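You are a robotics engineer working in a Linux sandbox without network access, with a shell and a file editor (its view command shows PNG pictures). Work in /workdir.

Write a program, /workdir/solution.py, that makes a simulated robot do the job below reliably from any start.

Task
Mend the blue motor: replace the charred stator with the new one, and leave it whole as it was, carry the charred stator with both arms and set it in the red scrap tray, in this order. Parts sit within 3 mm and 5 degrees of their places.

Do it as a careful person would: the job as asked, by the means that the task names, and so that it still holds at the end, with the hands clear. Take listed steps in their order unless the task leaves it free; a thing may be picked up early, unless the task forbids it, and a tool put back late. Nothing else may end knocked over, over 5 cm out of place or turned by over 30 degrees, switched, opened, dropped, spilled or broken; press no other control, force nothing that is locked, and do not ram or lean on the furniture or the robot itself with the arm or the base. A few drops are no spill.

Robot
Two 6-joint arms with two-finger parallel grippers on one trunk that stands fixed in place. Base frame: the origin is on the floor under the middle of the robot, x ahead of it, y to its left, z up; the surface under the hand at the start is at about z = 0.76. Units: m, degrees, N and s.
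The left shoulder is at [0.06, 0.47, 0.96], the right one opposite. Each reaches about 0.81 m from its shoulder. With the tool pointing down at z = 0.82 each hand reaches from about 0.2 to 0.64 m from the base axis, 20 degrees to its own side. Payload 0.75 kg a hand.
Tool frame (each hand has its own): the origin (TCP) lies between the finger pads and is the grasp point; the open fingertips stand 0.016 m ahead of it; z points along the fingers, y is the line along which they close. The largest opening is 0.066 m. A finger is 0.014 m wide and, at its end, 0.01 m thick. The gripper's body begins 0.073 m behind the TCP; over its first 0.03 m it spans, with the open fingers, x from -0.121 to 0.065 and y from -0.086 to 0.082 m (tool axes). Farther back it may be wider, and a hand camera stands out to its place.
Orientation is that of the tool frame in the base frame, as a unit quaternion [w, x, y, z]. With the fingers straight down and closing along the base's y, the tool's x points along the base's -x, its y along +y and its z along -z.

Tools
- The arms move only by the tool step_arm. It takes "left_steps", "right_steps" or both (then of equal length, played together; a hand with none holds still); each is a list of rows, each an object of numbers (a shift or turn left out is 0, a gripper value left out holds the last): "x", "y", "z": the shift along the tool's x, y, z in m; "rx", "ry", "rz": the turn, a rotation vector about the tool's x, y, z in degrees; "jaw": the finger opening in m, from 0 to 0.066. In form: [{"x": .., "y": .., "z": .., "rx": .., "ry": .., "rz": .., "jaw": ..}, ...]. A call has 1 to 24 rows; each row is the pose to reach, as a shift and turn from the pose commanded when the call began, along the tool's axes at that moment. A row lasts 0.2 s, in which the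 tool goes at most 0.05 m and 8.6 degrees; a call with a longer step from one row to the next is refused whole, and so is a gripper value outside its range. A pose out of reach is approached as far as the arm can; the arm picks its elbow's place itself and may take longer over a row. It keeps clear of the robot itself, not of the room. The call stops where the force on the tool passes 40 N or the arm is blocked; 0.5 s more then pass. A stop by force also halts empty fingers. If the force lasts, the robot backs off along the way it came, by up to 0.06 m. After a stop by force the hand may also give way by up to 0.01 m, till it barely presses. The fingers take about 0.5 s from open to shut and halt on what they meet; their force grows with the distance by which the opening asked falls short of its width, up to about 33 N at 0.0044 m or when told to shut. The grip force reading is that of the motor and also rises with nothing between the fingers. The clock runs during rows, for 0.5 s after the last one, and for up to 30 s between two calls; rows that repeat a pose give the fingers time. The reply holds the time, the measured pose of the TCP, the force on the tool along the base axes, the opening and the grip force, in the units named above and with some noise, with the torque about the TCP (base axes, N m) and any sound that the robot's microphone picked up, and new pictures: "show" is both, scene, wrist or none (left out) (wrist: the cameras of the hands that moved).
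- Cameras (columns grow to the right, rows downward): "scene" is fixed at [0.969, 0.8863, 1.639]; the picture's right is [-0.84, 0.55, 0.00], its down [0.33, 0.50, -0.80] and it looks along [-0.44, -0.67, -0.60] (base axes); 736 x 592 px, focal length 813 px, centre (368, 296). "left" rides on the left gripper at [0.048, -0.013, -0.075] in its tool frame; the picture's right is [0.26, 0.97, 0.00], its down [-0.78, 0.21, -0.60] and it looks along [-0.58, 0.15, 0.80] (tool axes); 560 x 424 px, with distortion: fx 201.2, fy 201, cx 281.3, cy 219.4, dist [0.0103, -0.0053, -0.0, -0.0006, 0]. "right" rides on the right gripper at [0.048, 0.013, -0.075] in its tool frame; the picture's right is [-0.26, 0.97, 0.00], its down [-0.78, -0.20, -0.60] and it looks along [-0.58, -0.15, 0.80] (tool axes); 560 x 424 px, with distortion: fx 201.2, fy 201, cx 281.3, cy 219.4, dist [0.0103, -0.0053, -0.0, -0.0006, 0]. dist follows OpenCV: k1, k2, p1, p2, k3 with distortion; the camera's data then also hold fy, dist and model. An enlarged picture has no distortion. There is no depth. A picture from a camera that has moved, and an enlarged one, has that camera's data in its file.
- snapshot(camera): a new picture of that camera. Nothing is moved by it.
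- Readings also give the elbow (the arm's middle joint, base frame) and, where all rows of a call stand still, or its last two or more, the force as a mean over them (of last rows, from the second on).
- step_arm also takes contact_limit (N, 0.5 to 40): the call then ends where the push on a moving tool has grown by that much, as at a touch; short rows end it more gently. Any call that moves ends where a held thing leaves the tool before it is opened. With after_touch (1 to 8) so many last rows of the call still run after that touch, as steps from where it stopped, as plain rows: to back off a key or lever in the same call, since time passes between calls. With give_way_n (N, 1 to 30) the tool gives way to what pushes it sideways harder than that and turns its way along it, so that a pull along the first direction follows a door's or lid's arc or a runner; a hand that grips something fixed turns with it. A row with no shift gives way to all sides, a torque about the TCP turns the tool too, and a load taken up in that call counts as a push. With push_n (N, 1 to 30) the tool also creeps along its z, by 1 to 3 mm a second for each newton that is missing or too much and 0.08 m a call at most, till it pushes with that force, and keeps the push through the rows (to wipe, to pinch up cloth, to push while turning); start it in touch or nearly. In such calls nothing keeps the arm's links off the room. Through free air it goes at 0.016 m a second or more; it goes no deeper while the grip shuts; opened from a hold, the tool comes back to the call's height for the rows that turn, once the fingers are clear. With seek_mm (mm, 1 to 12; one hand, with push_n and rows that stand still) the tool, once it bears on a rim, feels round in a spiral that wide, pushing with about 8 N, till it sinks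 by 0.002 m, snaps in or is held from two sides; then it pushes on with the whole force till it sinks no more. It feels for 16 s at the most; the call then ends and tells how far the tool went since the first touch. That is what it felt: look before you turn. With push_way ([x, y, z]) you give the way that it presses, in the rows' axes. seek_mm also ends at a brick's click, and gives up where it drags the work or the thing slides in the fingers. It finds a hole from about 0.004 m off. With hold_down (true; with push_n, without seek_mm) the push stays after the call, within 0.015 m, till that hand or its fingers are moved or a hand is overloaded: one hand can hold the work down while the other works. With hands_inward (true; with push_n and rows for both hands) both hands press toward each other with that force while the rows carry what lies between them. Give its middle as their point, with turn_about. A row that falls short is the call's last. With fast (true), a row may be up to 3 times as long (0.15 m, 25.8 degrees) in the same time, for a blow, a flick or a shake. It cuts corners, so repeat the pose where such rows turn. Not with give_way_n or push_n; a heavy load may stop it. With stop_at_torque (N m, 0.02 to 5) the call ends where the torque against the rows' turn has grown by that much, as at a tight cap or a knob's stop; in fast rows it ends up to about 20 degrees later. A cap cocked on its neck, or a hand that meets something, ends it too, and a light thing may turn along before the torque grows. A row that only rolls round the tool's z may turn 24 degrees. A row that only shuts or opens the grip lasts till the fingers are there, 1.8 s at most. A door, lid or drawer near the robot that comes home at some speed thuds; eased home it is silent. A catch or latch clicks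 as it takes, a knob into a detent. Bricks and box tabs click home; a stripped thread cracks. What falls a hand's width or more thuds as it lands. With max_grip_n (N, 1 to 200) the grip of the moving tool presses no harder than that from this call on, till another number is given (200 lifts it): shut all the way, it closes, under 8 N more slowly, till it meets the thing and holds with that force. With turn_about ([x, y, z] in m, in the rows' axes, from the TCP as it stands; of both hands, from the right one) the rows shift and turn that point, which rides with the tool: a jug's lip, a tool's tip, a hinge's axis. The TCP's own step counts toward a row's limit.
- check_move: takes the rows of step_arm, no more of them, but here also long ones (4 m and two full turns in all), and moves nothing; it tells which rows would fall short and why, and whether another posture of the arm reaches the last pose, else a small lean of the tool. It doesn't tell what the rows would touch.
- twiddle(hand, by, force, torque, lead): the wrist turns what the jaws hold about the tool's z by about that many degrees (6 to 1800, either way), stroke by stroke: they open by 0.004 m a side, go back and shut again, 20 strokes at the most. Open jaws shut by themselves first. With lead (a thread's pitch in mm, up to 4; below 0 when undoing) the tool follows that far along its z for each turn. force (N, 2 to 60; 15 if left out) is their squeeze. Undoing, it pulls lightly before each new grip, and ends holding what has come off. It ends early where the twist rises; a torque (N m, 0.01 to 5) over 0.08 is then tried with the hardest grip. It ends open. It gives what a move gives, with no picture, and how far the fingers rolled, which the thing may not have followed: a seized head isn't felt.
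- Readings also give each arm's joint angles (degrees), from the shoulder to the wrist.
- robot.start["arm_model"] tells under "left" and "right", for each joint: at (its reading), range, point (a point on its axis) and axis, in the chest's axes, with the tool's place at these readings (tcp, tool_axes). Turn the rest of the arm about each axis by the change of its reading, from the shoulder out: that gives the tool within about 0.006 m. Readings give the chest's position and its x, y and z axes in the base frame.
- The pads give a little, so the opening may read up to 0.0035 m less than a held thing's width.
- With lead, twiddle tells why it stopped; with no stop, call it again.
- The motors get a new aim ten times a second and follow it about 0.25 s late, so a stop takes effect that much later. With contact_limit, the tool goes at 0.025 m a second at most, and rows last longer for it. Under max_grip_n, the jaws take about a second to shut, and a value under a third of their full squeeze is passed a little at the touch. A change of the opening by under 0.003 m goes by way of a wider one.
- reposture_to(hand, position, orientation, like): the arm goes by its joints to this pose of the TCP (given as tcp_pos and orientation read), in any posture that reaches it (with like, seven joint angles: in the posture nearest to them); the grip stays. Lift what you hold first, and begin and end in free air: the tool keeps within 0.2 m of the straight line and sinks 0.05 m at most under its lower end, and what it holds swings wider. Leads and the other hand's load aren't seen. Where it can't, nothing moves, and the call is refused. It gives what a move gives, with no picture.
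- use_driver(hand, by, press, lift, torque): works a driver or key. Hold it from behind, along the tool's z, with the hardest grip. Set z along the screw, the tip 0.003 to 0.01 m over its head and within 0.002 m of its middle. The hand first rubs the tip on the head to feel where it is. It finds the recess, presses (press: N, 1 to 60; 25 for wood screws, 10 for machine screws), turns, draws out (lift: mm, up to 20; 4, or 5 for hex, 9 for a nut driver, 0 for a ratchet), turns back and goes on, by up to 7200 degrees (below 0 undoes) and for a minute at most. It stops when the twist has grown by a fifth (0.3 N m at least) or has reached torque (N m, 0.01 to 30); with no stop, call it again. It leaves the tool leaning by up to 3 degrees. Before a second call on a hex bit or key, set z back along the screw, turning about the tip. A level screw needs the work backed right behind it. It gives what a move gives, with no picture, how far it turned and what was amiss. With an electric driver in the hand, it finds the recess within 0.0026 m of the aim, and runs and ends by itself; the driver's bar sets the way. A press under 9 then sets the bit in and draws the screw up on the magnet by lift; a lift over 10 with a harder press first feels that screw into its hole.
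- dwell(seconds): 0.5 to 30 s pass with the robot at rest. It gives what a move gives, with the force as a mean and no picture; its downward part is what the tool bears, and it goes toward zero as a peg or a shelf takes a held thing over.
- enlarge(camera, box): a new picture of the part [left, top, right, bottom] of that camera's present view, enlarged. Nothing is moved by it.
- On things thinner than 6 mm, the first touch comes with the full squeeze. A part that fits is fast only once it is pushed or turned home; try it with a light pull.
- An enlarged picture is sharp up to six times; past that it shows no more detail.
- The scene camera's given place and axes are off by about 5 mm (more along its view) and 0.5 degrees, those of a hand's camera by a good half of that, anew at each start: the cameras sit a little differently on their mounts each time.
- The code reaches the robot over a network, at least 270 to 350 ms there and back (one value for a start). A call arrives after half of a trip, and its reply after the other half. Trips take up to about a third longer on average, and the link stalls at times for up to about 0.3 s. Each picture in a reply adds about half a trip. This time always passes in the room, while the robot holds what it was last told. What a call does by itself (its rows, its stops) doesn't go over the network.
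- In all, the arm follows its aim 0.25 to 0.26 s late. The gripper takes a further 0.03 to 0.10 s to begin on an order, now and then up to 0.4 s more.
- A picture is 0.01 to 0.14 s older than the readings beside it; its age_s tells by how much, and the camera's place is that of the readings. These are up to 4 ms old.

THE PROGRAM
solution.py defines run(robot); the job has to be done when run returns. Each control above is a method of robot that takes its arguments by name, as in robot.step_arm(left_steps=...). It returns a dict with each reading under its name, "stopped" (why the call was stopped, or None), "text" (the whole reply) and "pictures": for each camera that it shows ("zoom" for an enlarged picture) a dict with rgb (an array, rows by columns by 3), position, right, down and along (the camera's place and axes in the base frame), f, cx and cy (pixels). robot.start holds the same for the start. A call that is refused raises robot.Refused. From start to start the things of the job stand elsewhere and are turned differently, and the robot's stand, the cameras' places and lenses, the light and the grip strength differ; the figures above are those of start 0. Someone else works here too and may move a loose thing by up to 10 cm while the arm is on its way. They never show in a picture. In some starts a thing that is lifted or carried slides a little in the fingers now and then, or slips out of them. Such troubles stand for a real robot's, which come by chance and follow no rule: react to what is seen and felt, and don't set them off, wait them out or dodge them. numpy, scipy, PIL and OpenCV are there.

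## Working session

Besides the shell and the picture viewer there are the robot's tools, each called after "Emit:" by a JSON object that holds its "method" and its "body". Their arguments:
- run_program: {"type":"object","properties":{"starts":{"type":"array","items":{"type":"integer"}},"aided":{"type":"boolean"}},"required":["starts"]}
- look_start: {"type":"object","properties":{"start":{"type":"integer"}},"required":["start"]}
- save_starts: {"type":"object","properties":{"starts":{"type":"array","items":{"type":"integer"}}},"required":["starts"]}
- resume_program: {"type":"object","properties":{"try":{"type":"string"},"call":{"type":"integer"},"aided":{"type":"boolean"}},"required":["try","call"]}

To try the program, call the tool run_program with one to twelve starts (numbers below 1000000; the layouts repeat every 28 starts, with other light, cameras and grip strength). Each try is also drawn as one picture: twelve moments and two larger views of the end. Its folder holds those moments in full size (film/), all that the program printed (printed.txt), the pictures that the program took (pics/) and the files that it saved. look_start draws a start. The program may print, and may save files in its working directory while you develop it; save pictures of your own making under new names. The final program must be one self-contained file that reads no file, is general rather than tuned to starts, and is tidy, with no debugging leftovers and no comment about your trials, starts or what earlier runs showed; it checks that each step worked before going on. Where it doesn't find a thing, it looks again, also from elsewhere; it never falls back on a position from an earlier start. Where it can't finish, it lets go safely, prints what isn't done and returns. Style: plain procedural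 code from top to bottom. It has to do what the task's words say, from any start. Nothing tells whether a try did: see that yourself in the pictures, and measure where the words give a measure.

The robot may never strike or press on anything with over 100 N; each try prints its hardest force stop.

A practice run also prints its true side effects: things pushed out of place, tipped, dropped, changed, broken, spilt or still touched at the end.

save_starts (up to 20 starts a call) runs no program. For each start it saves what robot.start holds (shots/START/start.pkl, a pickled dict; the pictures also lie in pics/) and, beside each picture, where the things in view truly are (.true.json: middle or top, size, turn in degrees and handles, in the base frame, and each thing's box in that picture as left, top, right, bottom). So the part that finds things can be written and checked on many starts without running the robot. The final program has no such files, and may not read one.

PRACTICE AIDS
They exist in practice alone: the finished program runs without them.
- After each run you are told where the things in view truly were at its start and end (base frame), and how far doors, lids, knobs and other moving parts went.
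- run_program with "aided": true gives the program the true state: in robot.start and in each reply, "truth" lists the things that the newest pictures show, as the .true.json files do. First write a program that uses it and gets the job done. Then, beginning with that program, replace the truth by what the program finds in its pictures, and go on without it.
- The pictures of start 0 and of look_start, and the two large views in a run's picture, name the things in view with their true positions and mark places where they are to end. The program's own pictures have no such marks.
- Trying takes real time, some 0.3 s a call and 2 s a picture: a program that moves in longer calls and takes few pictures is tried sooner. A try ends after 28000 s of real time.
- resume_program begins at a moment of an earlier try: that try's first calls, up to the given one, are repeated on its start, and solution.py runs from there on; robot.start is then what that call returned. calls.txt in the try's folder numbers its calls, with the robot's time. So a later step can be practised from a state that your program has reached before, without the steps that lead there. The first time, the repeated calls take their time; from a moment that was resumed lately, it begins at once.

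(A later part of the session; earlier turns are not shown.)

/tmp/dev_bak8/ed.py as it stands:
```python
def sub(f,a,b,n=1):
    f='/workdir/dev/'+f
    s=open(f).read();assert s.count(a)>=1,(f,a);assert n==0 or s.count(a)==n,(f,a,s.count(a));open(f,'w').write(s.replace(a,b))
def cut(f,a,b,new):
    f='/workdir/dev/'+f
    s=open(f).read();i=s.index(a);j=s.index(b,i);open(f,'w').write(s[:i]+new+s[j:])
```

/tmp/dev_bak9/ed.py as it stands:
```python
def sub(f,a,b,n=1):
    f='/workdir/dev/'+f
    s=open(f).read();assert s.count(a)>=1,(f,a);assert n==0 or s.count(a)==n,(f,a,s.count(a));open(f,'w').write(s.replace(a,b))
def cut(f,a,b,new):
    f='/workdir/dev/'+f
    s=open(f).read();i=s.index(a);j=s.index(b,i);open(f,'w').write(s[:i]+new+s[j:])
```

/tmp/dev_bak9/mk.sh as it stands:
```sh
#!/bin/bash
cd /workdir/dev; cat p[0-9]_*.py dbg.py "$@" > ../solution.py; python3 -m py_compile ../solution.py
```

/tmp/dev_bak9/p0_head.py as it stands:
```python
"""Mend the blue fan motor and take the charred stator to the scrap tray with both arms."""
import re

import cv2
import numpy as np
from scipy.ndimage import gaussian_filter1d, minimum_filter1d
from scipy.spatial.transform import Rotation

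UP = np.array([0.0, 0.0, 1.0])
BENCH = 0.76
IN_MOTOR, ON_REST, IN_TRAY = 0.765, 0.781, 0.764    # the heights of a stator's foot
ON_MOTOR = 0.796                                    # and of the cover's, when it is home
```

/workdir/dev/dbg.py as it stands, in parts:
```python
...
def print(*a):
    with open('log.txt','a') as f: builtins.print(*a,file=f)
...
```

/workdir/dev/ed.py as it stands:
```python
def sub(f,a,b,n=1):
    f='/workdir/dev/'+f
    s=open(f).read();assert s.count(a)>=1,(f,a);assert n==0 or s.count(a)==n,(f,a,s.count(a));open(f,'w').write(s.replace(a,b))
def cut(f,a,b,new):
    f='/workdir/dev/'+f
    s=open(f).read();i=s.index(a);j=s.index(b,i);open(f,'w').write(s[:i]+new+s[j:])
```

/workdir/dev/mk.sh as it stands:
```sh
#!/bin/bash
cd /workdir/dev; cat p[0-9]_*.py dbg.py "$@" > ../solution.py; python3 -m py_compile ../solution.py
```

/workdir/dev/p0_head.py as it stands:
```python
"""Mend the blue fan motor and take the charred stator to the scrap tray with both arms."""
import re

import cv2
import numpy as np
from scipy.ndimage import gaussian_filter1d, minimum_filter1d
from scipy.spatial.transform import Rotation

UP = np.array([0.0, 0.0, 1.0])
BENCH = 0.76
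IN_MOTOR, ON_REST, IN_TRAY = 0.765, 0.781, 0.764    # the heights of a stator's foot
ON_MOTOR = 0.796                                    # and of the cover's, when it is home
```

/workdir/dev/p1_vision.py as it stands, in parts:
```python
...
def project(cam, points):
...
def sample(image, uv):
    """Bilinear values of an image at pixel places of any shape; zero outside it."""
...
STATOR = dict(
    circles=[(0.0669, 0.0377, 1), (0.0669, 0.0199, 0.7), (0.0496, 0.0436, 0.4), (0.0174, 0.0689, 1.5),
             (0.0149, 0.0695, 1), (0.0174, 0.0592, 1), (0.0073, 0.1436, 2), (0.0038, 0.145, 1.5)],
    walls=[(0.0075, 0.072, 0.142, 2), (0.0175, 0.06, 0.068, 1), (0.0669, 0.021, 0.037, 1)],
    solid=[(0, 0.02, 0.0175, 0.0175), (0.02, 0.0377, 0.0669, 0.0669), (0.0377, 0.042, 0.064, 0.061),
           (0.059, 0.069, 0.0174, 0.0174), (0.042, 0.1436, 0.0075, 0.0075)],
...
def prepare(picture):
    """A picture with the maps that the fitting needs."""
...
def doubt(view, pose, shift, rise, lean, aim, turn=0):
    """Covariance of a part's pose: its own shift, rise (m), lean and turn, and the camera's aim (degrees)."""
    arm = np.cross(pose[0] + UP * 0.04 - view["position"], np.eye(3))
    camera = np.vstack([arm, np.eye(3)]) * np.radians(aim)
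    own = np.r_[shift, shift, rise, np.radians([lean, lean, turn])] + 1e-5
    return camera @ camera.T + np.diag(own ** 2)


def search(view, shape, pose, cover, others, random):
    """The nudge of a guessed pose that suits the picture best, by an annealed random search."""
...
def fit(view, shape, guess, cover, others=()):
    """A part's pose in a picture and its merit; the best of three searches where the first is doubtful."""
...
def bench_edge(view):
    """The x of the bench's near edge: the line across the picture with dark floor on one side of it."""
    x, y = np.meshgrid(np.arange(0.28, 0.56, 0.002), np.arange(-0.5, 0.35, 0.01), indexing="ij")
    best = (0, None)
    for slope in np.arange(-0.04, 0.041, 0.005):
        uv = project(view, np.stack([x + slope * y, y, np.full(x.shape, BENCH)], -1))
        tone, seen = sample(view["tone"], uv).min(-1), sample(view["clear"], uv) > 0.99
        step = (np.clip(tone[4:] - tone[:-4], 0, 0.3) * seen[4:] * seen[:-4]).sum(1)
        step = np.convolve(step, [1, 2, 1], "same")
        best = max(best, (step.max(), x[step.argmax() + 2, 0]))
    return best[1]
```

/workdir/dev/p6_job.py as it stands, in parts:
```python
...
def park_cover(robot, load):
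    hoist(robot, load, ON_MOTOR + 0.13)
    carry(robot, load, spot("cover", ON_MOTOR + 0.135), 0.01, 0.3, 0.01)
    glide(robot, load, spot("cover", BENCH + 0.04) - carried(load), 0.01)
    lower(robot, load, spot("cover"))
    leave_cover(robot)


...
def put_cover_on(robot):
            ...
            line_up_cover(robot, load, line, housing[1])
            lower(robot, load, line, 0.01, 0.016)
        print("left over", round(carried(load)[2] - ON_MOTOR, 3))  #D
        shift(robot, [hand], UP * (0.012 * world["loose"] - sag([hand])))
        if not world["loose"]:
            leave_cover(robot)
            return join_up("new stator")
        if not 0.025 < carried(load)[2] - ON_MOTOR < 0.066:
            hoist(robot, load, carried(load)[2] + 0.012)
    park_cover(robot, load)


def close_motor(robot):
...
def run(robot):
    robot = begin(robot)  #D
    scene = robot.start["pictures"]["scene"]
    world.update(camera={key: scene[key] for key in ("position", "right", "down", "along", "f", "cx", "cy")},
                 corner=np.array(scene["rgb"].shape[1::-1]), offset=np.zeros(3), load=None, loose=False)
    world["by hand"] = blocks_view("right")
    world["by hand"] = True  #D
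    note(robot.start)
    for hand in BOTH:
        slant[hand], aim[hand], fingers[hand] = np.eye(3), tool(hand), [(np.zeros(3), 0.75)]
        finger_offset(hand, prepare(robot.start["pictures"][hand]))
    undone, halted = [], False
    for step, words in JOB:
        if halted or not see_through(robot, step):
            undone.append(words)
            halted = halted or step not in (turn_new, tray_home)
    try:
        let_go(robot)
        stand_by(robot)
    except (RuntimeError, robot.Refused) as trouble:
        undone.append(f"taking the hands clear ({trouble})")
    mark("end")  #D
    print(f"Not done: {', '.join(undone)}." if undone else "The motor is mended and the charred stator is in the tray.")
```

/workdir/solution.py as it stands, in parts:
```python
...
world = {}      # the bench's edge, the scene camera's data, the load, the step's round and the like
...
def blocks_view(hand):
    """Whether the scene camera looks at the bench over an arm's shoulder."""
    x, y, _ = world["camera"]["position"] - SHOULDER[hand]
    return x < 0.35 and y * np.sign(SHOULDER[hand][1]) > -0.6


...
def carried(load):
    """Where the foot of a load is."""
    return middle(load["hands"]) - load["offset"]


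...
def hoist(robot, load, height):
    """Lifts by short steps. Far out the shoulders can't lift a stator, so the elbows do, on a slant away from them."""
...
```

View /workdir/runs/062_start492/film.png

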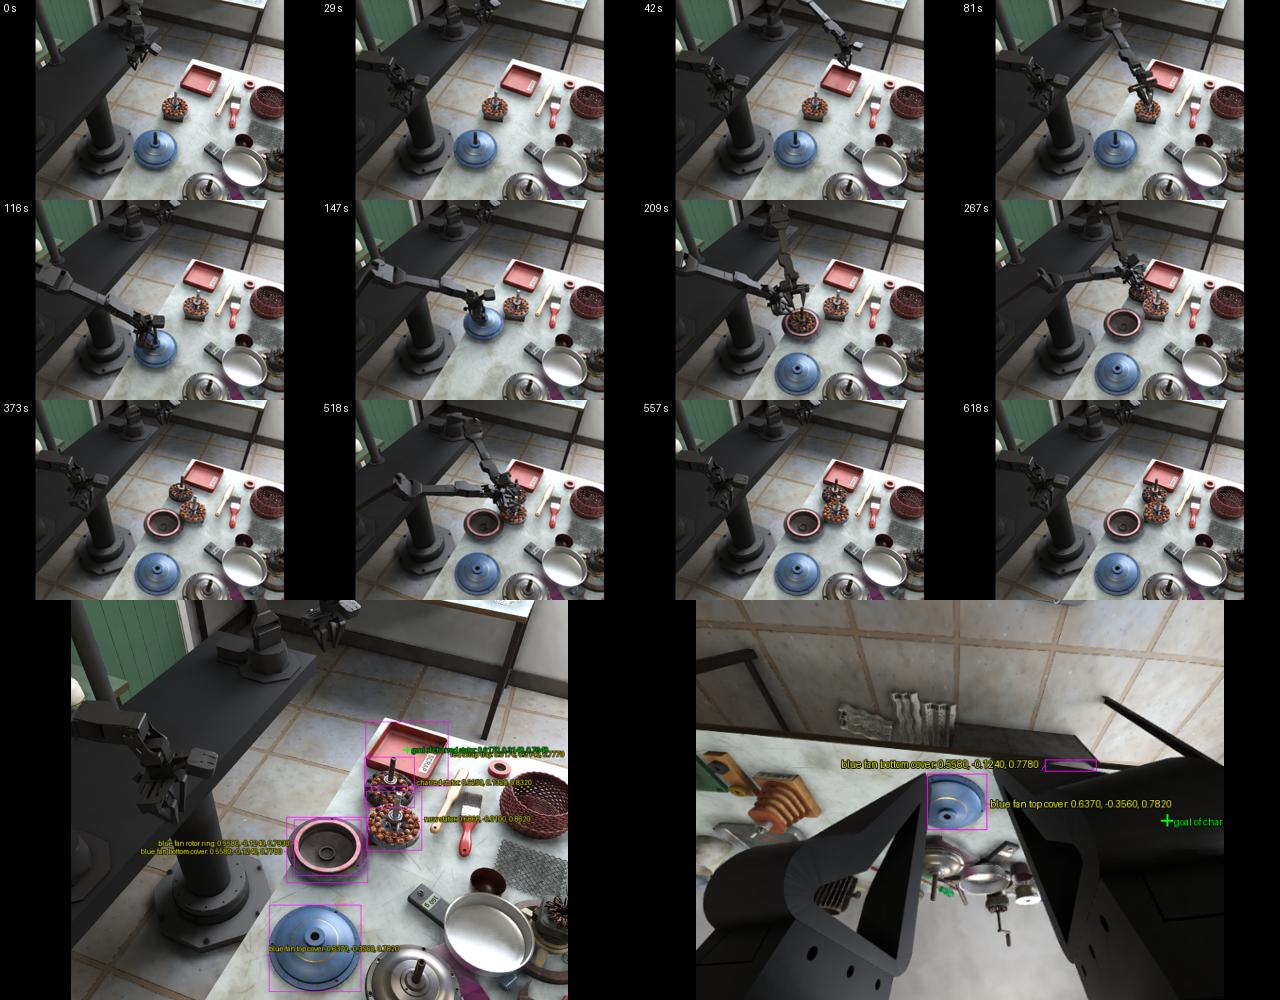

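```bash
cd /workdir; grep -E "^offset|^==|FOUND|draw near" runs/062_start492/log.txt | head -30 | cut -c1-150; grep -h "^offset" runs/062_start128/log.txt runs/056_start324/log.txt | cut -c1-100; python3 - <<'E'
import glob,re,collections
D=collections.defaultdict(list)
for f in sorted(glob.glob('/workdir/runs/0[4-6]*_start*/log.txt')):
    m=re.search(r'^offset \[(.*?)\] edge ([\d.]+)',open(f).read(),re.M)
    if m: s=int(re.search(r'start(\d+)',f)[1]);D[s%28].append(round(float(m[2]),3))
for k in sorted(D): print(k,D[k])
E
```

```text
== get_bearings call 0 t=0.0 top  [ 0.585 -0.268  0.796] y-109 t0 | bott [ 0.585 -0.268  0.76 ] y-109 t0 | char [ 0.585  -0.268   0.7645] y-109 t0 | n
   FOUND new stator [ 0.5806 -0.0368  0.781 ] y-71.4 t0.1 T new  [ 0.571  -0.017   0.7805] y-76 t0
   FOUND new stator [ 0.5806 -0.0368  0.781 ] y-71.7 t0.1 T new  [ 0.571  -0.017   0.7805] y-76 t0
offset [-0.0063  0.0103  0.0043] edge 0.5260000000000002 [array([ 0.5685, -0.0183,  0.7773]), array([ 0.5775, -0.0281,  0.7791])]
== clear_tray call 19 t=26.8 top  [ 0.585 -0.268  0.796] y-109 t0 | bott [ 0.585 -0.268  0.76 ] y-109 t0 | char [ 0.585  -0.268   0.7645] y-109 t0 | n
   FOUND tray [0.6157 0.2617 0.76  ] y-91.9 t0.2 T red  [0.616  0.275  0.7595] y-92 t0
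== clear_tray call 34 t=51.8 top  [ 0.585 -0.268  0.796] y-109 t0 | bott [ 0.585 -0.268  0.76 ] y-109 t0 | char [ 0.585  -0.268   0.7645] y-109 t0 | n
   FOUND tray [0.6168 0.3006 0.76  ] y-92.2 t0.2 T red  [0.617  0.314  0.7595] y-92 t0
== push_rest_back call 40 t=57.1 top  [ 0.585 -0.268  0.796] y-109 t0 | bott [ 0.585 -0.268  0.76 ] y-109 t0 | char [ 0.585  -0.268   0.7645] y-109 t0
   FOUND new stator [ 0.573  -0.0231  0.781 ] y-71.7 t0.1 T new  [ 0.571  -0.017   0.7805] y-76 t0
== push_rest_back call 60 t=95.8 top  [ 0.585 -0.268  0.796] y-109 t0 | bott [ 0.585 -0.268  0.76 ] y-109 t0 | char [ 0.585  -0.268   0.7645] y-109 t0
   FOUND new stator [0.6681 0.0267 0.781 ] y-71.7 t0.1 T new  [0.667  0.033  0.7805] y-73 t0
== open_motor call 63 t=100.3 top  [ 0.585 -0.268  0.796] y-109 t0 | bott [ 0.585 -0.268  0.76 ] y-109 t0 | char [ 0.585  -0.268   0.7645] y-109 t0 | 
   FOUND motor [ 0.5857 -0.2701  0.796 ] y-109.5 t0.2 T top  [ 0.585 -0.268  0.796] y-109 t0
   FOUND gripped motor [ 0.5859 -0.2699  0.796 ] y-109.5 t0.4 T top  [ 0.585 -0.268  0.796] y-110 t0
== pop call 86 t=139.1 top  [ 0.562 -0.116  0.796] y-97 t0 | bott [ 0.562 -0.116  0.76 ] y-97 t0 | char [ 0.562  -0.116   0.7645] y-97 t0 | new  [0.66
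== open_motor call 110 t=185.4 top  [ 0.637 -0.356  0.76 ] y-125 t0 | bott [ 0.549 -0.127  0.76 ] y-103 t0 | char [ 0.549  -0.127   0.7645] y-103 t0 |
   FOUND cover [ 0.6381 -0.3579  0.76  ] y-125.0 t0.1 T top  [ 0.637 -0.356  0.76 ] y-125 t0
   FOUND housing [ 0.5511 -0.1321  0.76  ] y-103.0 t0.1 T bott [ 0.549 -0.127  0.76 ] y-103 t0
== take_out_charred call 114 t=190.4 top  [ 0.637 -0.356  0.76 ] y-125 t0 | bott [ 0.549 -0.127  0.76 ] y-103 t0 | char [ 0.549  -0.127   0.7645] y-10
   FOUND charred stator [ 0.5507 -0.1317  0.765 ] y-109.5 t0.1 T char [ 0.549  -0.127   0.7645] y-103 t0
   FOUND gripped charred stator [ 0.5514 -0.1323  0.765 ] y-109.5 t0.1 T char [ 0.55   -0.128   0.7645] y-103 t0
== gripped call 129 t=219.4 top  [ 0.637 -0.356  0.76 ] y-125 t0 | bott [ 0.549 -0.127  0.76 ] y-103 t0 | char [ 0.55   -0.128   0.7645] y-103 t0 | ne
== take_out_charred call 155 t=276.3 top  [ 0.637 -0.356  0.76 ] y-125 t0 | bott [ 0.558 -0.124  0.76 ] y-103 t0 | char [0.55   0.119  0.7595] y-92 t0
   FOUND charred stator [0.5519 0.11   0.76  ] y-109.5 t0.1 T char [0.55   0.119  0.7595] y-92 t0
== put_in_new call 160 t=286.0 top  [ 0.637 -0.356  0.76 ] y-125 t0 | bott [ 0.558 -0.124  0.76 ] y-103 t0 | char [0.55   0.119  0.7595] y-92 t0 | new
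   FOUND housing [ 0.5593 -0.129   0.76  ] y-102.5 t0.1 T bott [ 0.558 -0.124  0.76 ] y-103 t0
   FOUND new stator [0.6681 0.0267 0.781 ] y-71.7 t0.1 T new  [0.667  0.033  0.7805] y-73 t0
   FOUND gripped new stator [0.668  0.0265 0.781 ] y-71.7 t0.2 T new  [0.667  0.033  0.7805] y-73 t0
== gripped call 180 t=316.9 top  [ 0.637 -0.356  0.76 ] y-125 t0 | bott [ 0.558 -0.124  0.76 ] y-103 t0 | char [0.55   0.119  0.7595] y-92 t0 | new  [
offset [ 0.0011 -0.0144  0.0026] edge 0.4900000000000002 [array([ 0.5698, -0.0189,  0.7767]), array(
offset [-0.0038  0.0019 -0.0035] edge 0.4880000000000002 [array([ 0.5694, -0.0194,  0.7761]), array(
0 [0.384, 0.382]
1 [0.39, 0.39, 0.392]
2 [0.39]
3 [0.39, 0.388, 0.386]
4 [0.392, 0.394]
5 [0.44, 0.442, 0.444]
6 [0.388, 0.384]
7 [0.39]
8 [0.428, 0.426, 0.428, 0.426]
9 [0.44, 0.442]
10 [0.44, 0.442, 0.442]
11 [0.39]
12 [0.396, 0.396, 0.398, 0.396]
13 [0.388]
14 [0.446, 0.44, 0.444]
15 [0.434, 0.436, 0.432, 0.436]
16 [0.486, 0.486, 0.488, 0.49, 0.49, 0.488, 0.49, 0.526]
17 [0.436, 0.438, 0.436]
18 [0.39, 0.39]
19 [0.432, 0.436, 0.434, 0.432]
20 [0.438, 0.438, 0.44, 0.438]
21 [0.436, 0.438, 0.436]
22 [0.39]
23 [0.44, 0.44, 0.44]
24 [0.39, 0.39, 0.39, 0.39, 0.39]
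25 [0.388, 0.388, 0.388, 0.39]
26 [0.388, 0.39]
27 [0.386]
```

```bash
cd /workdir/dev; cat edge.py | head -40; cat > edge2.py <<'E'
import glob,re,json,sys,numpy as np,cv2,pickle
exec(open('p0_head.py').read());exec(open('p1_vision.py').read())
EDGE={0:.383,1:.39,2:.39,3:.388,4:.393,5:.442,6:.386,7:.39,8:.427,9:.441,10:.441,11:.39,12:.396,13:.388,14:.443,15:.435,16:.488,17:.437,18:.39,19:.434,20:.438,21:.437,22:.39,23:.44,24:.39,25:.388,26:.389,27:.386}
def load(f):
    d={k:(np.array(v) if isinstance(v,list) else v) for k,v in json.load(open(f[:-3]+'json')).items()}
    d['rgb']=cv2.imread(f)[...,::-1].copy();return d
files={}
for f in sorted(glob.glob('../shots/*/pics/000_scene.png')): files[int(re.search(r'shots/(\d+)',f)[1])]=f
for r in sorted(glob.glob('../runs/0[4-6]*_start*')):
    fs=sorted(glob.glob(r+'/pics/*_scene.png'))
    if len(fs)>3 and '000_' in fs[0]: files[int(re.search(r'start(\d+)',r)[1])]=fs[1]
E
cat > /tmp/t.py <<'E'
exec(open('edge2.py').read())
def prof(view):
    x, y = np.meshgrid(np.arange(0.28, 0.56, 0.002), np.arange(-0.5, 0.35, 0.01), indexing="ij");P=[]
    for slope in np.arange(-0.04, 0.041, 0.005):
        uv = project(view, np.stack([x + slope * y, y, np.full(x.shape, BENCH)], -1))
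        tone, seen = sample(view["tone"], uv).min(-1), sample(view["clear"], uv) > 0.99
        step = (np.clip(tone[4:] - tone[:-4], 0, 0.3) * seen[4:] * seen[:-4]).sum(1)
        P.append(np.convolve(step, [1, 2, 1], "same"))
    return x[2:-2,0],np.max(P,0)
R=[]
for s,f in files.items():
    x,p=prof(prepare(load(f)));near=abs(x-EDGE[s%28])<0.02
    R.append((round(p[near].max()/p[~near].max(),2),s,s%28,round(x[near][p[near].argmax()]-EDGE[s%28],3),round(x[~near][p[~near].argmax()]-EDGE[s%28],3),round(p[near].max())))
print(len(R))
for r in sorted(R)[:16]: print(*r)
E
python3 /tmp/t.py
```

```text
import pickle,numpy as np,cv2,sys
def top(cam,z,x0=0.3,x1=0.9,y0=-0.9,y1=0.6,res=0.002):
    xs=np.arange(x1,x0,-res);ys=np.arange(y1,y0,-res)
    X,Y=np.meshgrid(xs,ys,indexing='ij');d=np.stack([X,Y,np.full_like(X,z)],-1)-cam['position']
    w=d@cam['along'];u=cam['cx']+cam['f']*(d@cam['right'])/w;v=cam['cy']+cam['f']*(d@cam['down'])/w
    im=cv2.remap(cam['rgb'][...,::-1].copy(),u.astype('f'),v.astype('f'),cv2.INTER_LINEAR)
    for x in np.arange(0.4,0.9,0.1): cv2.line(im,(0,int(round((x1-x)/res))),(2000,int(round((x1-x)/res))),(0,255,0),1)
    for y in np.arange(-0.8,0.6,0.2): cv2.line(im,(int(round((y1-y)/res)),0),(int(round((y1-y)/res)),2000),(0,255,0),1)
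    for sy in(0.47,-0.47): cv2.circle(im,(int((y1-sy)/res),int((x1-0.06)/res)),int(0.76/res),(255,0,255),1)
    return im
if __name__=='__main__':
    from mont import mont
    ims=[]
    for s in sys.argv[1:]:
        im=top(pickle.load(open(f'shots/{s}/start.pkl','rb'))['pictures']['scene'],0.76);cv2.putText(im,s,(5,20),0,0.7,(0,255,255),2);ims.append(im)
    mont(ims,'dev/m1.png',3,0.85)
193
0.53 316 8 0.019 0.025 36
0.6 443 23 -0.02 -0.028 30
0.64 309 1 -0.02 -0.024 40
0.66 203 7 0.018 0.022 48
0.85 492 16 0.01 0.044 21
0.92 416 24 0.018 0.02 44
0.95 456 8 0.019 0.021 86
1.02 8 8 0.019 0.021 79
1.05 410 18 0.018 0.02 73
1.1 123 11 0.018 0.02 54
1.27 104 20 0.012 0.034 41
1.52 5 5 0.016 0.02 53
1.54 126 14 -0.013 -0.021 48
1.55 458 10 0.001 0.073 42
1.63 420 0 0.017 0.021 85
1.68 113 1 -0.014 -0.022 47
```

```bash
cd /workdir/dev; cat >> edge2.py <<'E'
import os
def show(*a): pass
NEW={}
for f in glob.glob('../shots/*/pics/000_scene.true.json'):
    d=json.load(open(f));d=d if isinstance(d,list) else d.get('things',d)
    for t in d:
        if t['name']=='new stator': NEW[int(re.search(r'shots/(\d+)',f)[1])%28]=np.r_[t['centre'][:2],0.781]
OFF=pickle.load(open('/tmp/off.pkl','rb')) if os.path.exists('/tmp/off.pkl') else {}
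def viewof(s):
    v=prepare(load(files[s]))
    if s not in OFF:
        g=(NEW[s%28],np.eye(3));p,m=fit(v,STATOR,g,doubt(v,g,0.015,0.008,0.2,0));OFF[s]=(g[0]-p[0],m)
    v['position']=v['position']+OFF[s][0];return v
E
sed -i 's/prof(prepare(load(f)))/prof(viewof(s))/' /tmp/t.py; echo "pickle.dump(OFF,open('/tmp/off.pkl','wb'));print([(s,round(m,2)) for s,(o,m) in OFF.items() if m<0.75])
v=viewof(492);x,y=np.meshgrid(np.arange(0.75,0.28,-0.001),np.arange(0.5,-0.6,-0.001),indexing='ij');cv2.imwrite('/tmp/m.png',sample(v['rgb'],project(v,np.stack([x,y,x*0+BENCH],-1)))[...,::-1])" >> /tmp/t.py; time python3 /tmp/t.py
```

```text
Traceback (most recent call last):
  File "/tmp/t.py", line 12, in <module>
    x,p=prof(viewof(s));near=abs(x-EDGE[s%28])<0.02
             ~~~~~~^^^
  File "<string>", line 23, in viewof
  File "<string>", line 346, in fit
NameError: name 'shape_name' is not defined

real	0m1.405s
user	0m1.688s
sys	0m0.158s
```

View /tmp/m.png

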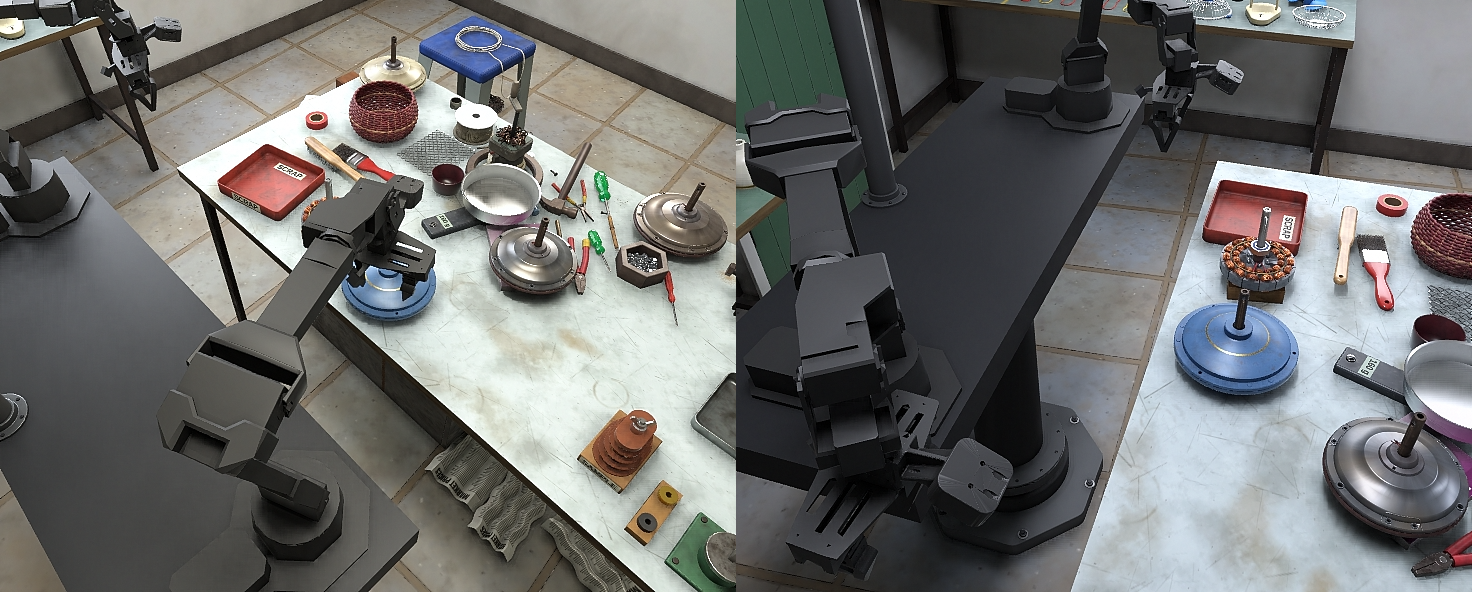

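```bash
cd /workdir/dev; echo "def shape_name(s): return ''" >> edge2.py; time python3 /tmp/t.py
```

```text
193
0.87 492 16 0.002 0.034 21
1.34 104 20 0.0 0.022 42
1.57 458 10 -0.003 0.071 42
1.67 216 20 -0.002 0.02 43
1.97 207 11 -0.004 0.162 42
2.0 126 14 -0.007 -0.021 48
2.01 100 16 -0.002 0.02 57
2.14 128 16 0.0 0.022 63
2.14 408 16 0.0 0.02 55
2.17 31 3 0.0 0.02 54
2.17 113 1 -0.004 -0.022 48
2.18 324 16 -0.002 -0.022 46
2.22 464 16 -0.002 -0.022 56
2.42 7 7 -0.002 0.022 71
2.44 322 14 -0.005 -0.021 58
2.45 16 16 0.0 0.026 57
[]
real	1m57.044s
user	3m5.263s
sys	0m2.912s
```

View /tmp/m.png

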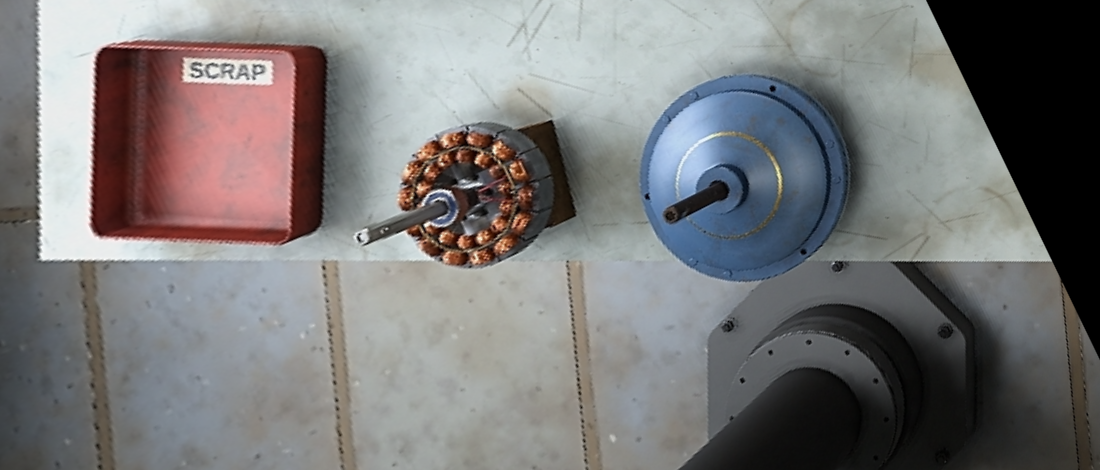

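```bash
cd /workdir/dev; cat > /tmp/t.py <<'E'
exec(open('edge2.py').read())
x, y = np.meshgrid(np.arange(0.28, 0.56, 0.002), np.arange(-0.5, 0.35, 0.01), indexing="ij")
V={'old':lambda t:np.clip(t[4:]-t[:-4],0,0.3),
 'c06':lambda t:np.clip(t[4:]-t[:-4],0,0.06),
 'c06s':lambda t:np.clip(t[4:]-t[:-4],-0.06,0.06),
 'c08b':lambda t:np.clip(t[4:]-t[:-4]-0.02,0,0.06),
 'c08bw':lambda t:np.clip(t[4:]-t[:-4]-0.02,0,0.06)*t[4:]**2,
 'c10w':lambda t:np.clip(t[4:]-t[:-4],0,0.1)*t[4:]**3,
 'n':lambda t:np.clip(t[3:-1]-t[1:-3]-0.01,0,0.06)*t[4:]**2,
 }
R={k:[] for k in V}
for s in files:
    view=viewof(s);P={k:[] for k in V}
    for slope in np.arange(-0.04, 0.041, 0.005):
        uv = project(view, np.stack([x + slope * y, y, np.full(x.shape, BENCH)], -1))
        tone, seen = sample(view["tone"], uv).min(-1), sample(view["clear"], uv) > 0.99
        for k,f in V.items(): P[k].append(np.convolve((f(tone)*seen[4:]*seen[:-4]).sum(1),[1,2,1],'same'))
    for k in V:
        p=np.max(P[k],0);xs=x[2:-2,0];near=abs(xs-EDGE[s%28])<0.02
        R[k].append((round(p[near].max()/p[~near].max(),2),s,round(xs[near][p[near].argmax()]-EDGE[s%28],3)))
for k in V:
    e=np.array([r[2] for r in R[k]]);print(k,[(float(a),b) for a,b,c in sorted(R[k])[:7]],'err',e.mean().round(4),e.std().round(4),e.min(),e.max())
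E
python3 /tmp/t.py
```

```text
old [(0.87, 492), (1.34, 104), (1.57, 458), (1.67, 216), (1.97, 207), (2.0, 126), (2.01, 100)] err -0.0001 0.0041 -0.008 0.013
c06 [(0.83, 327), (0.86, 113), (0.88, 39), (0.96, 104), (0.99, 403), (1.01, 33), (1.04, 19)] err -0.0009 0.0042 -0.011 0.018
c06s [(0.58, 327), (0.62, 39), (0.68, 113), (0.78, 403), (0.8, 104), (0.9, 19), (0.93, 423)] err -0.0007 0.0046 -0.012 0.018
c08b [(0.88, 113), (0.95, 39), (0.95, 104), (0.97, 327), (1.11, 33), (1.13, 432), (1.14, 19)] err -0.0008 0.004 -0.011 0.013
c08bw [(1.48, 104), (1.68, 216), (1.69, 492), (1.86, 126), (1.99, 39), (2.11, 458), (2.12, 113)] err 0.0008 0.0039 -0.008 0.015
c10w [(1.76, 104), (1.95, 216), (1.97, 492), (1.99, 126), (2.25, 113), (2.53, 207), (2.55, 423)] err 0.0009 0.004 -0.008 0.015
n [(1.68, 104), (1.92, 216), (1.96, 492), (2.02, 126), (2.38, 458), (2.58, 113), (2.61, 39)] err 0.0004 0.0039 -0.008 0.013
```

```bash
cd /workdir/dev; cat > /tmp/e.py <<'E'
from ed import *
sub('p1_vision.py','''the line across the picture with dark floor on one side of it."""''','''the longest line with the pale bench on one side and darker floor on the other."""''')
sub('p1_vision.py','''    """The x of the bench's near edge: the longest line with the pale bench on one side and darker floor on the other."""''','''    """The x of the bench's near edge: the longest line between the pale bench and the darker floor."""''')
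sub('p1_vision.py','''np.clip(tone[4:] - tone[:-4], 0, 0.3) * seen[4:]''','''np.clip(tone[4:] - tone[:-4], 0, 0.1) * tone[4:] ** 3 * seen[4:]''')
E
PYTHONPATH=. python3 /tmp/e.py; cd ..; awk '/== cover over/{f=1} f' runs/062_start449/log.txt | grep -E "^  g|left over|FOUND cover|==" | grep -B3 -E "left over|==" | cut -c1-175 | head -60
```

```text
== cover over call 257 t=452.0 top  [ 0.434 -0.145  0.925] y-85 t5 | bott [ 0.429 -0.145  0.76 ] y-84 t0 | char [0.429  0.082  0.7595] y-68 t0 | new  [ 0.429  -0.145   0.7645]
--
  g 266 [ 0.4323 -0.1462  0.8733] r F[1 0 1] lag[2 2 6] o42.3 T top  [ 0.427 -0.148  0.873] y-84 t0 | bott [ 0.429 -0.145  0.76 ] y-84 t0
  g 267 [ 0.4353 -0.1426  0.8717] r F[4 4 9] lag[-1  0  2] o42.3 T top  [ 0.431 -0.144  0.871] y-84 t1 | bott [ 0.429 -0.145  0.76 ] y-84 t0
  g 268 [ 0.4344 -0.1427  0.8715] r F[ 3  2 13] lag[-2 -1 -4] o42.3 T top  [ 0.43  -0.144  0.871] y-84 t1 | bott [ 0.429 -0.145  0.76 ] y-84 t0
left over 0.076
--
  g 279 [ 0.4362 -0.1459  0.8716] r F[2 1 5] lag[0 2 5] o42.3 T top  [ 0.432 -0.147  0.871] y-84 t0 | bott [ 0.429 -0.145  0.76 ] y-84 t0
  g 280 [ 0.4365 -0.1448  0.8717] r F[ 4  3 13] lag[-2  0 -1] o42.3 T top  [ 0.432 -0.145  0.871] y-84 t1 | bott [ 0.429 -0.145  0.76 ] y-84 t0
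  g 281 [ 0.4358 -0.1458  0.8716] r F[ 1  1 15] lag[-3  0 -7] o42.3 T top  [ 0.431 -0.146  0.871] y-84 t1 | bott [ 0.429 -0.145  0.76 ] y-84 t0
left over 0.076
--
  g 293 [ 0.4314 -0.1414  0.8726] r F[0 0 0] lag[2 1 6] o42.3 T top  [ 0.426 -0.143  0.872] y-84 t0 | bott [ 0.429 -0.145  0.76 ] y-84 t0
  g 294 [ 0.4338 -0.1407  0.8714] r F[ 3  1 10] lag[ 0 -1  1] o42.3 T top  [ 0.429 -0.142  0.871] y-84 t0 | bott [ 0.429 -0.145  0.76 ] y-84 t0
  g 295 [ 0.4337 -0.1408  0.8713] r F[ 1  2 14] lag[-2 -2 -5] o42.3 T top  [ 0.429 -0.142  0.871] y-84 t1 | bott [ 0.429 -0.145  0.76 ] y-84 t0
left over 0.075
--
  g 306 [ 0.4351 -0.1477  0.8717] r F[0 1 0] lag[1 1 5] o42.3 T top  [ 0.431 -0.148  0.871] y-83 t0 | bott [ 0.429 -0.145  0.76 ] y-84 t0
  g 307 [ 0.4362 -0.1463  0.8713] r F[ 3  2 11] lag[ 0 -1  0] o42.3 T top  [ 0.432 -0.146  0.871] y-84 t1 | bott [ 0.429 -0.145  0.76 ] y-84 t0
  g 308 [ 0.4365 -0.1461  0.8712] r F[ 1  0 15] lag[-1 -3 -6] o42.3 T top  [ 0.432 -0.146  0.871] y-84 t1 | bott [ 0.429 -0.145  0.76 ] y-84 t0
left over 0.075
--
  g 319 [ 0.4302 -0.1406  0.8714] r F[-3 -3  0] lag[2 2 6] o42.3 T top  [ 0.425 -0.141  0.871] y-83 t0 | bott [ 0.429 -0.145  0.76 ] y-84 t0
  g 320 [ 0.432  -0.1389  0.8716] r F[ 4  3 11] lag[0 0 0] o42.3 T top  [ 0.427 -0.139  0.871] y-84 t0 | bott [ 0.429 -0.145  0.76 ] y-84 t0
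  g 321 [ 0.4322 -0.1392  0.8715] r F[ 2  2 17] lag[-1 -1 -6] o42.3 T top  [ 0.427 -0.14   0.871] y-84 t1 | bott [ 0.429 -0.145  0.76 ] y-84 t0
left over 0.075
--
  g 332 [ 0.504  -0.3786  0.7612] r F[0 0 3] lag[2 0 2] o42.3 T top  [ 0.497 -0.379  0.762] y-83 t1 | bott [ 0.429 -0.145  0.76 ] y-84 t0
  g 333 [ 0.5046 -0.3788  0.759 ] r F[-3  0  9] lag[ 0 -1 -2] o42.3 T top  [ 0.498 -0.379  0.76 ] y-83 t0 | bott [ 0.429 -0.145  0.76 ] y-84 t0
  g 334 [ 0.5047 -0.3789  0.7589] r F[-6 -1 18] lag[-2 -1 -7] o42.3 T top  [ 0.498 -0.379  0.76 ] y-83 t0 | bott [ 0.429 -0.145  0.76 ] y-84 t0
== put_in_new call 336 t=590.2 top  [ 0.498 -0.379  0.76 ] y-83 t0 | bott [ 0.429 -0.145  0.76 ] y-84 t0 | char [0.429  0.082  0.7595] y-68 t0 | new  [ 0.429  -0.145   0.7645]
== turn_new call 341 t=596.7 top  [ 0.498 -0.379  0.76 ] y-83 t0 | bott [ 0.429 -0.145  0.76 ] y-84 t0 | char [0.429  0.082  0.7595] y-68 t0 | new  [ 0.429  -0.145   0.7645] y
== close_motor call 349 t=608.7 top  [ 0.498 -0.379  0.76 ] y-83 t0 | bott [ 0.429 -0.145  0.76 ] y-84 t0 | char [0.429  0.082  0.7595] y-68 t0 | new  [ 0.429  -0.145   0.7645
   FOUND cover [ 0.502  -0.3764  0.76  ] y-82.5 t0.1 T top  [ 0.498 -0.379  0.76 ] y-83 t0
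== cover gripped call 371 t=642.8 top  [ 0.5   -0.378  0.76 ] y-83 t0 | bott [ 0.429 -0.145  0.76 ] y-84 t0 | char [0.429  0.082  0.7595] y-68 t0 | new  [ 0.429  -0.145   0.76
--
  g 378 [ 0.5053 -0.3759  0.9262] r F[ 2  1 -8] lag[ 4  0 25] o42.1 T top  [ 0.503 -0.38   0.925] y-83 t2 | bott [ 0.429 -0.145  0.76 ] y-84 t0
  g 380 [ 0.4348 -0.1446  0.9403] r F[-8 -7 -6] lag[ 3  1 10] o42.1 T top  [ 0.435 -0.147  0.94 ] y-85 t5 | bott [ 0.429 -0.145  0.76 ] y-84 t0
  g 381 [ 0.4361 -0.1421  0.9249] r F[1 0 1] lag[1 0 7] o42.1 T top  [ 0.435 -0.145  0.924] y-85 t4 | bott [ 0.429 -0.145  0.76 ] y-84 t0
== cover over call 381 t=670.0 top  [ 0.435 -0.145  0.924] y-85 t4 | bott [ 0.429 -0.145  0.76 ] y-84 t0 | char [0.429  0.082  0.7595] y-68 t0 | new  [ 0.429  -0.145   0.7645]
--
  g 401 [ 0.4345 -0.1429  0.7957] r F[-8 -8 20] lag[ 2  0 -9] o42.1 T top  [ 0.43  -0.144  0.796] y-83 t0 | bott [ 0.43  -0.144  0.76 ] y-85 t0
  g 402 [ 0.4351 -0.1425  0.7957] r F[-16 -13  24] lag[  1  -1 -15] o42.4 T top  [ 0.43  -0.144  0.796] y-84 t0 | bott [ 0.43  -0.144  0.76 ] y-85 t0
  g 403 [ 0.4357 -0.142   0.7954] r F[-16 -13  30] lag[  0  -2 -20] o42.4 T top  [ 0.431 -0.143  0.796] y-84 t0 | bott [ 0.431 -0.143  0.76 ] y-85 t0
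left over -0.001
== close_motor call 406 t=712.6 top  [ 0.431 -0.143  0.796] y-84 t0 | bott [ 0.431 -0.143  0.76 ] y-85 t0 | char [0.429  0.082  0.7595] y-68 t0 | new  [ 0.431  -0.143   0.7645
== motor_home call 410 t=719.0 top  [ 0.431 -0.143  0.796] y-84 t0 | bott [ 0.431 -0.143  0.76 ] y-85 t0 | char [0.429  0.082  0.7595] y-68 t0 | new  [ 0.431  -0.143   0.7645]
== motor_home call 434 t=757.8 top  [ 0.524 -0.186  0.796] y-89 t0 | bott [ 0.524 -0.186  0.76 ] y-90 t0 | char [0.429  0.082  0.7595] y-68 t0 | new  [ 0.524  -0.186   0.7645]
== clear_rest call 437 t=762.6 top  [ 0.524 -0.186  0.796] y-89 t0 | bott [ 0.524 -0.186  0.76 ] y-90 t0 | char [0.429  0.082  0.7595] y-68 t0 | new  [ 0.524  -0.186   0.7645]
== clear_rest call 453 t=787.5 top  [ 0.524 -0.186  0.796] y-89 t0 | bott [ 0.524 -0.186  0.76 ] y-90 t0 | char [0.429  0.082  0.7595] y-68 t0 | new  [ 0.524  -0.186   0.7645]
== make_way call 456 t=792.9 top  [ 0.524 -0.186  0.796] y-89 t0 | bott [ 0.524 -0.186  0.76 ] y-90 t0 | char [0.429  0.082  0.7595] y-68 t0 | new  [ 0.524  -0.186   0.7645] y
== gripped call 471 t=817.9 top  [ 0.524 -0.186  0.796] y-89 t0 | bott [ 0.524 -0.186  0.76 ] y-90 t0 | char [0.429  0.082  0.7595] y-68 t0 | new  [ 0.524  -0.186   0.7645] y-
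--
  g 482 [ 0.4296 -0.0197  0.7607] l F[-4  8  5] lag[ 0 -3  4] o14.7 r F[ -7 -10   8] lag[2 5 7] o14.2 T char [ 0.425  -0.017   0.7605] y-71 t1 | bott [ 0.524 -0.186  0.76 ] y-
  g 483 [ 0.4309 -0.0195  0.7606] l F[-5 10 10] lag[-3 -3 -2] o14.8 r F[ -8 -11  10] lag[-1  5  1] o14.2 T char [ 0.426  -0.017   0.7605] y-72 t1 | bott [ 0.524 -0.186  0.76 ]
  g 484 [ 0.4314 -0.0197  0.7605] l F[-6  9 14] lag[-7 -3 -8] o14.8 r F[-6 -9 12] lag[-5  5 -4] o14.2 T char [ 0.426  -0.017   0.7605] y-72 t1 | bott [ 0.524 -0.186  0.76 ] y-
== make_way call 487 t=852.8 top  [ 0.524 -0.186  0.796] y-89 t0 | bott [ 0.524 -0.186  0.76 ] y-90 t0 | char [ 0.425  -0.016   0.7595] y-71 t0 | new  [ 0.524  -0.186   0.7645
== fetch_tray call 492 t=862.3 top  [ 0.524 -0.186  0.796] y-89 t0 | bott [ 0.524 -0.186  0.76 ] y-90 t0 | char [ 0.425  -0.016   0.7595] y-71 t0 | new  [ 0.524  -0.186   0.76
== fetch_tray call 507 t=888.5 top  [ 0.524 -0.186  0.796] y-89 t0 | bott [ 0.524 -0.186  0.76 ] y-90 t0 | char [ 0.425  -0.016   0.7595] y-71 t0 | new  [ 0.524  -0.186   0.76
== scrap_charred call 510 t=893.4 top  [ 0.524 -0.186  0.796] y-89 t0 | bott [ 0.524 -0.186  0.76 ] y-90 t0 | char [ 0.425  -0.016   0.7595] y-71 t0 | new  [ 0.524  -0.186   0
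```

```bash
cd /workdir/dev; cat > /tmp/e.py <<'E'
from ed import *
sub('p6_job.py','''    world["by hand"] = True  #D
''','')
sub('p6_job.py','''            hoist(robot, load, carried(load)[2] + 0.012)
    park_cover(robot, load)
''','''            hoist(robot, load, carried(load)[2] + 0.012)
    world["by hand"] = not watch or blocks_view(hand)
    park_cover(robot, load)
''')
E
PYTHONPATH=. python3 /tmp/e.py && ./mk.sh e0.py; grep -n '"by hand"' ../solution.py
```

```text
1471:        world["by hand"] = bool(watch) == (merit > 0.58)       # if this camera fails, the other one is next
1497:    watch = world["by hand"] and watch_motor(robot)
1518:    world["by hand"] = not watch or blocks_view(hand)
1663:    world["by hand"] = blocks_view("right")
```

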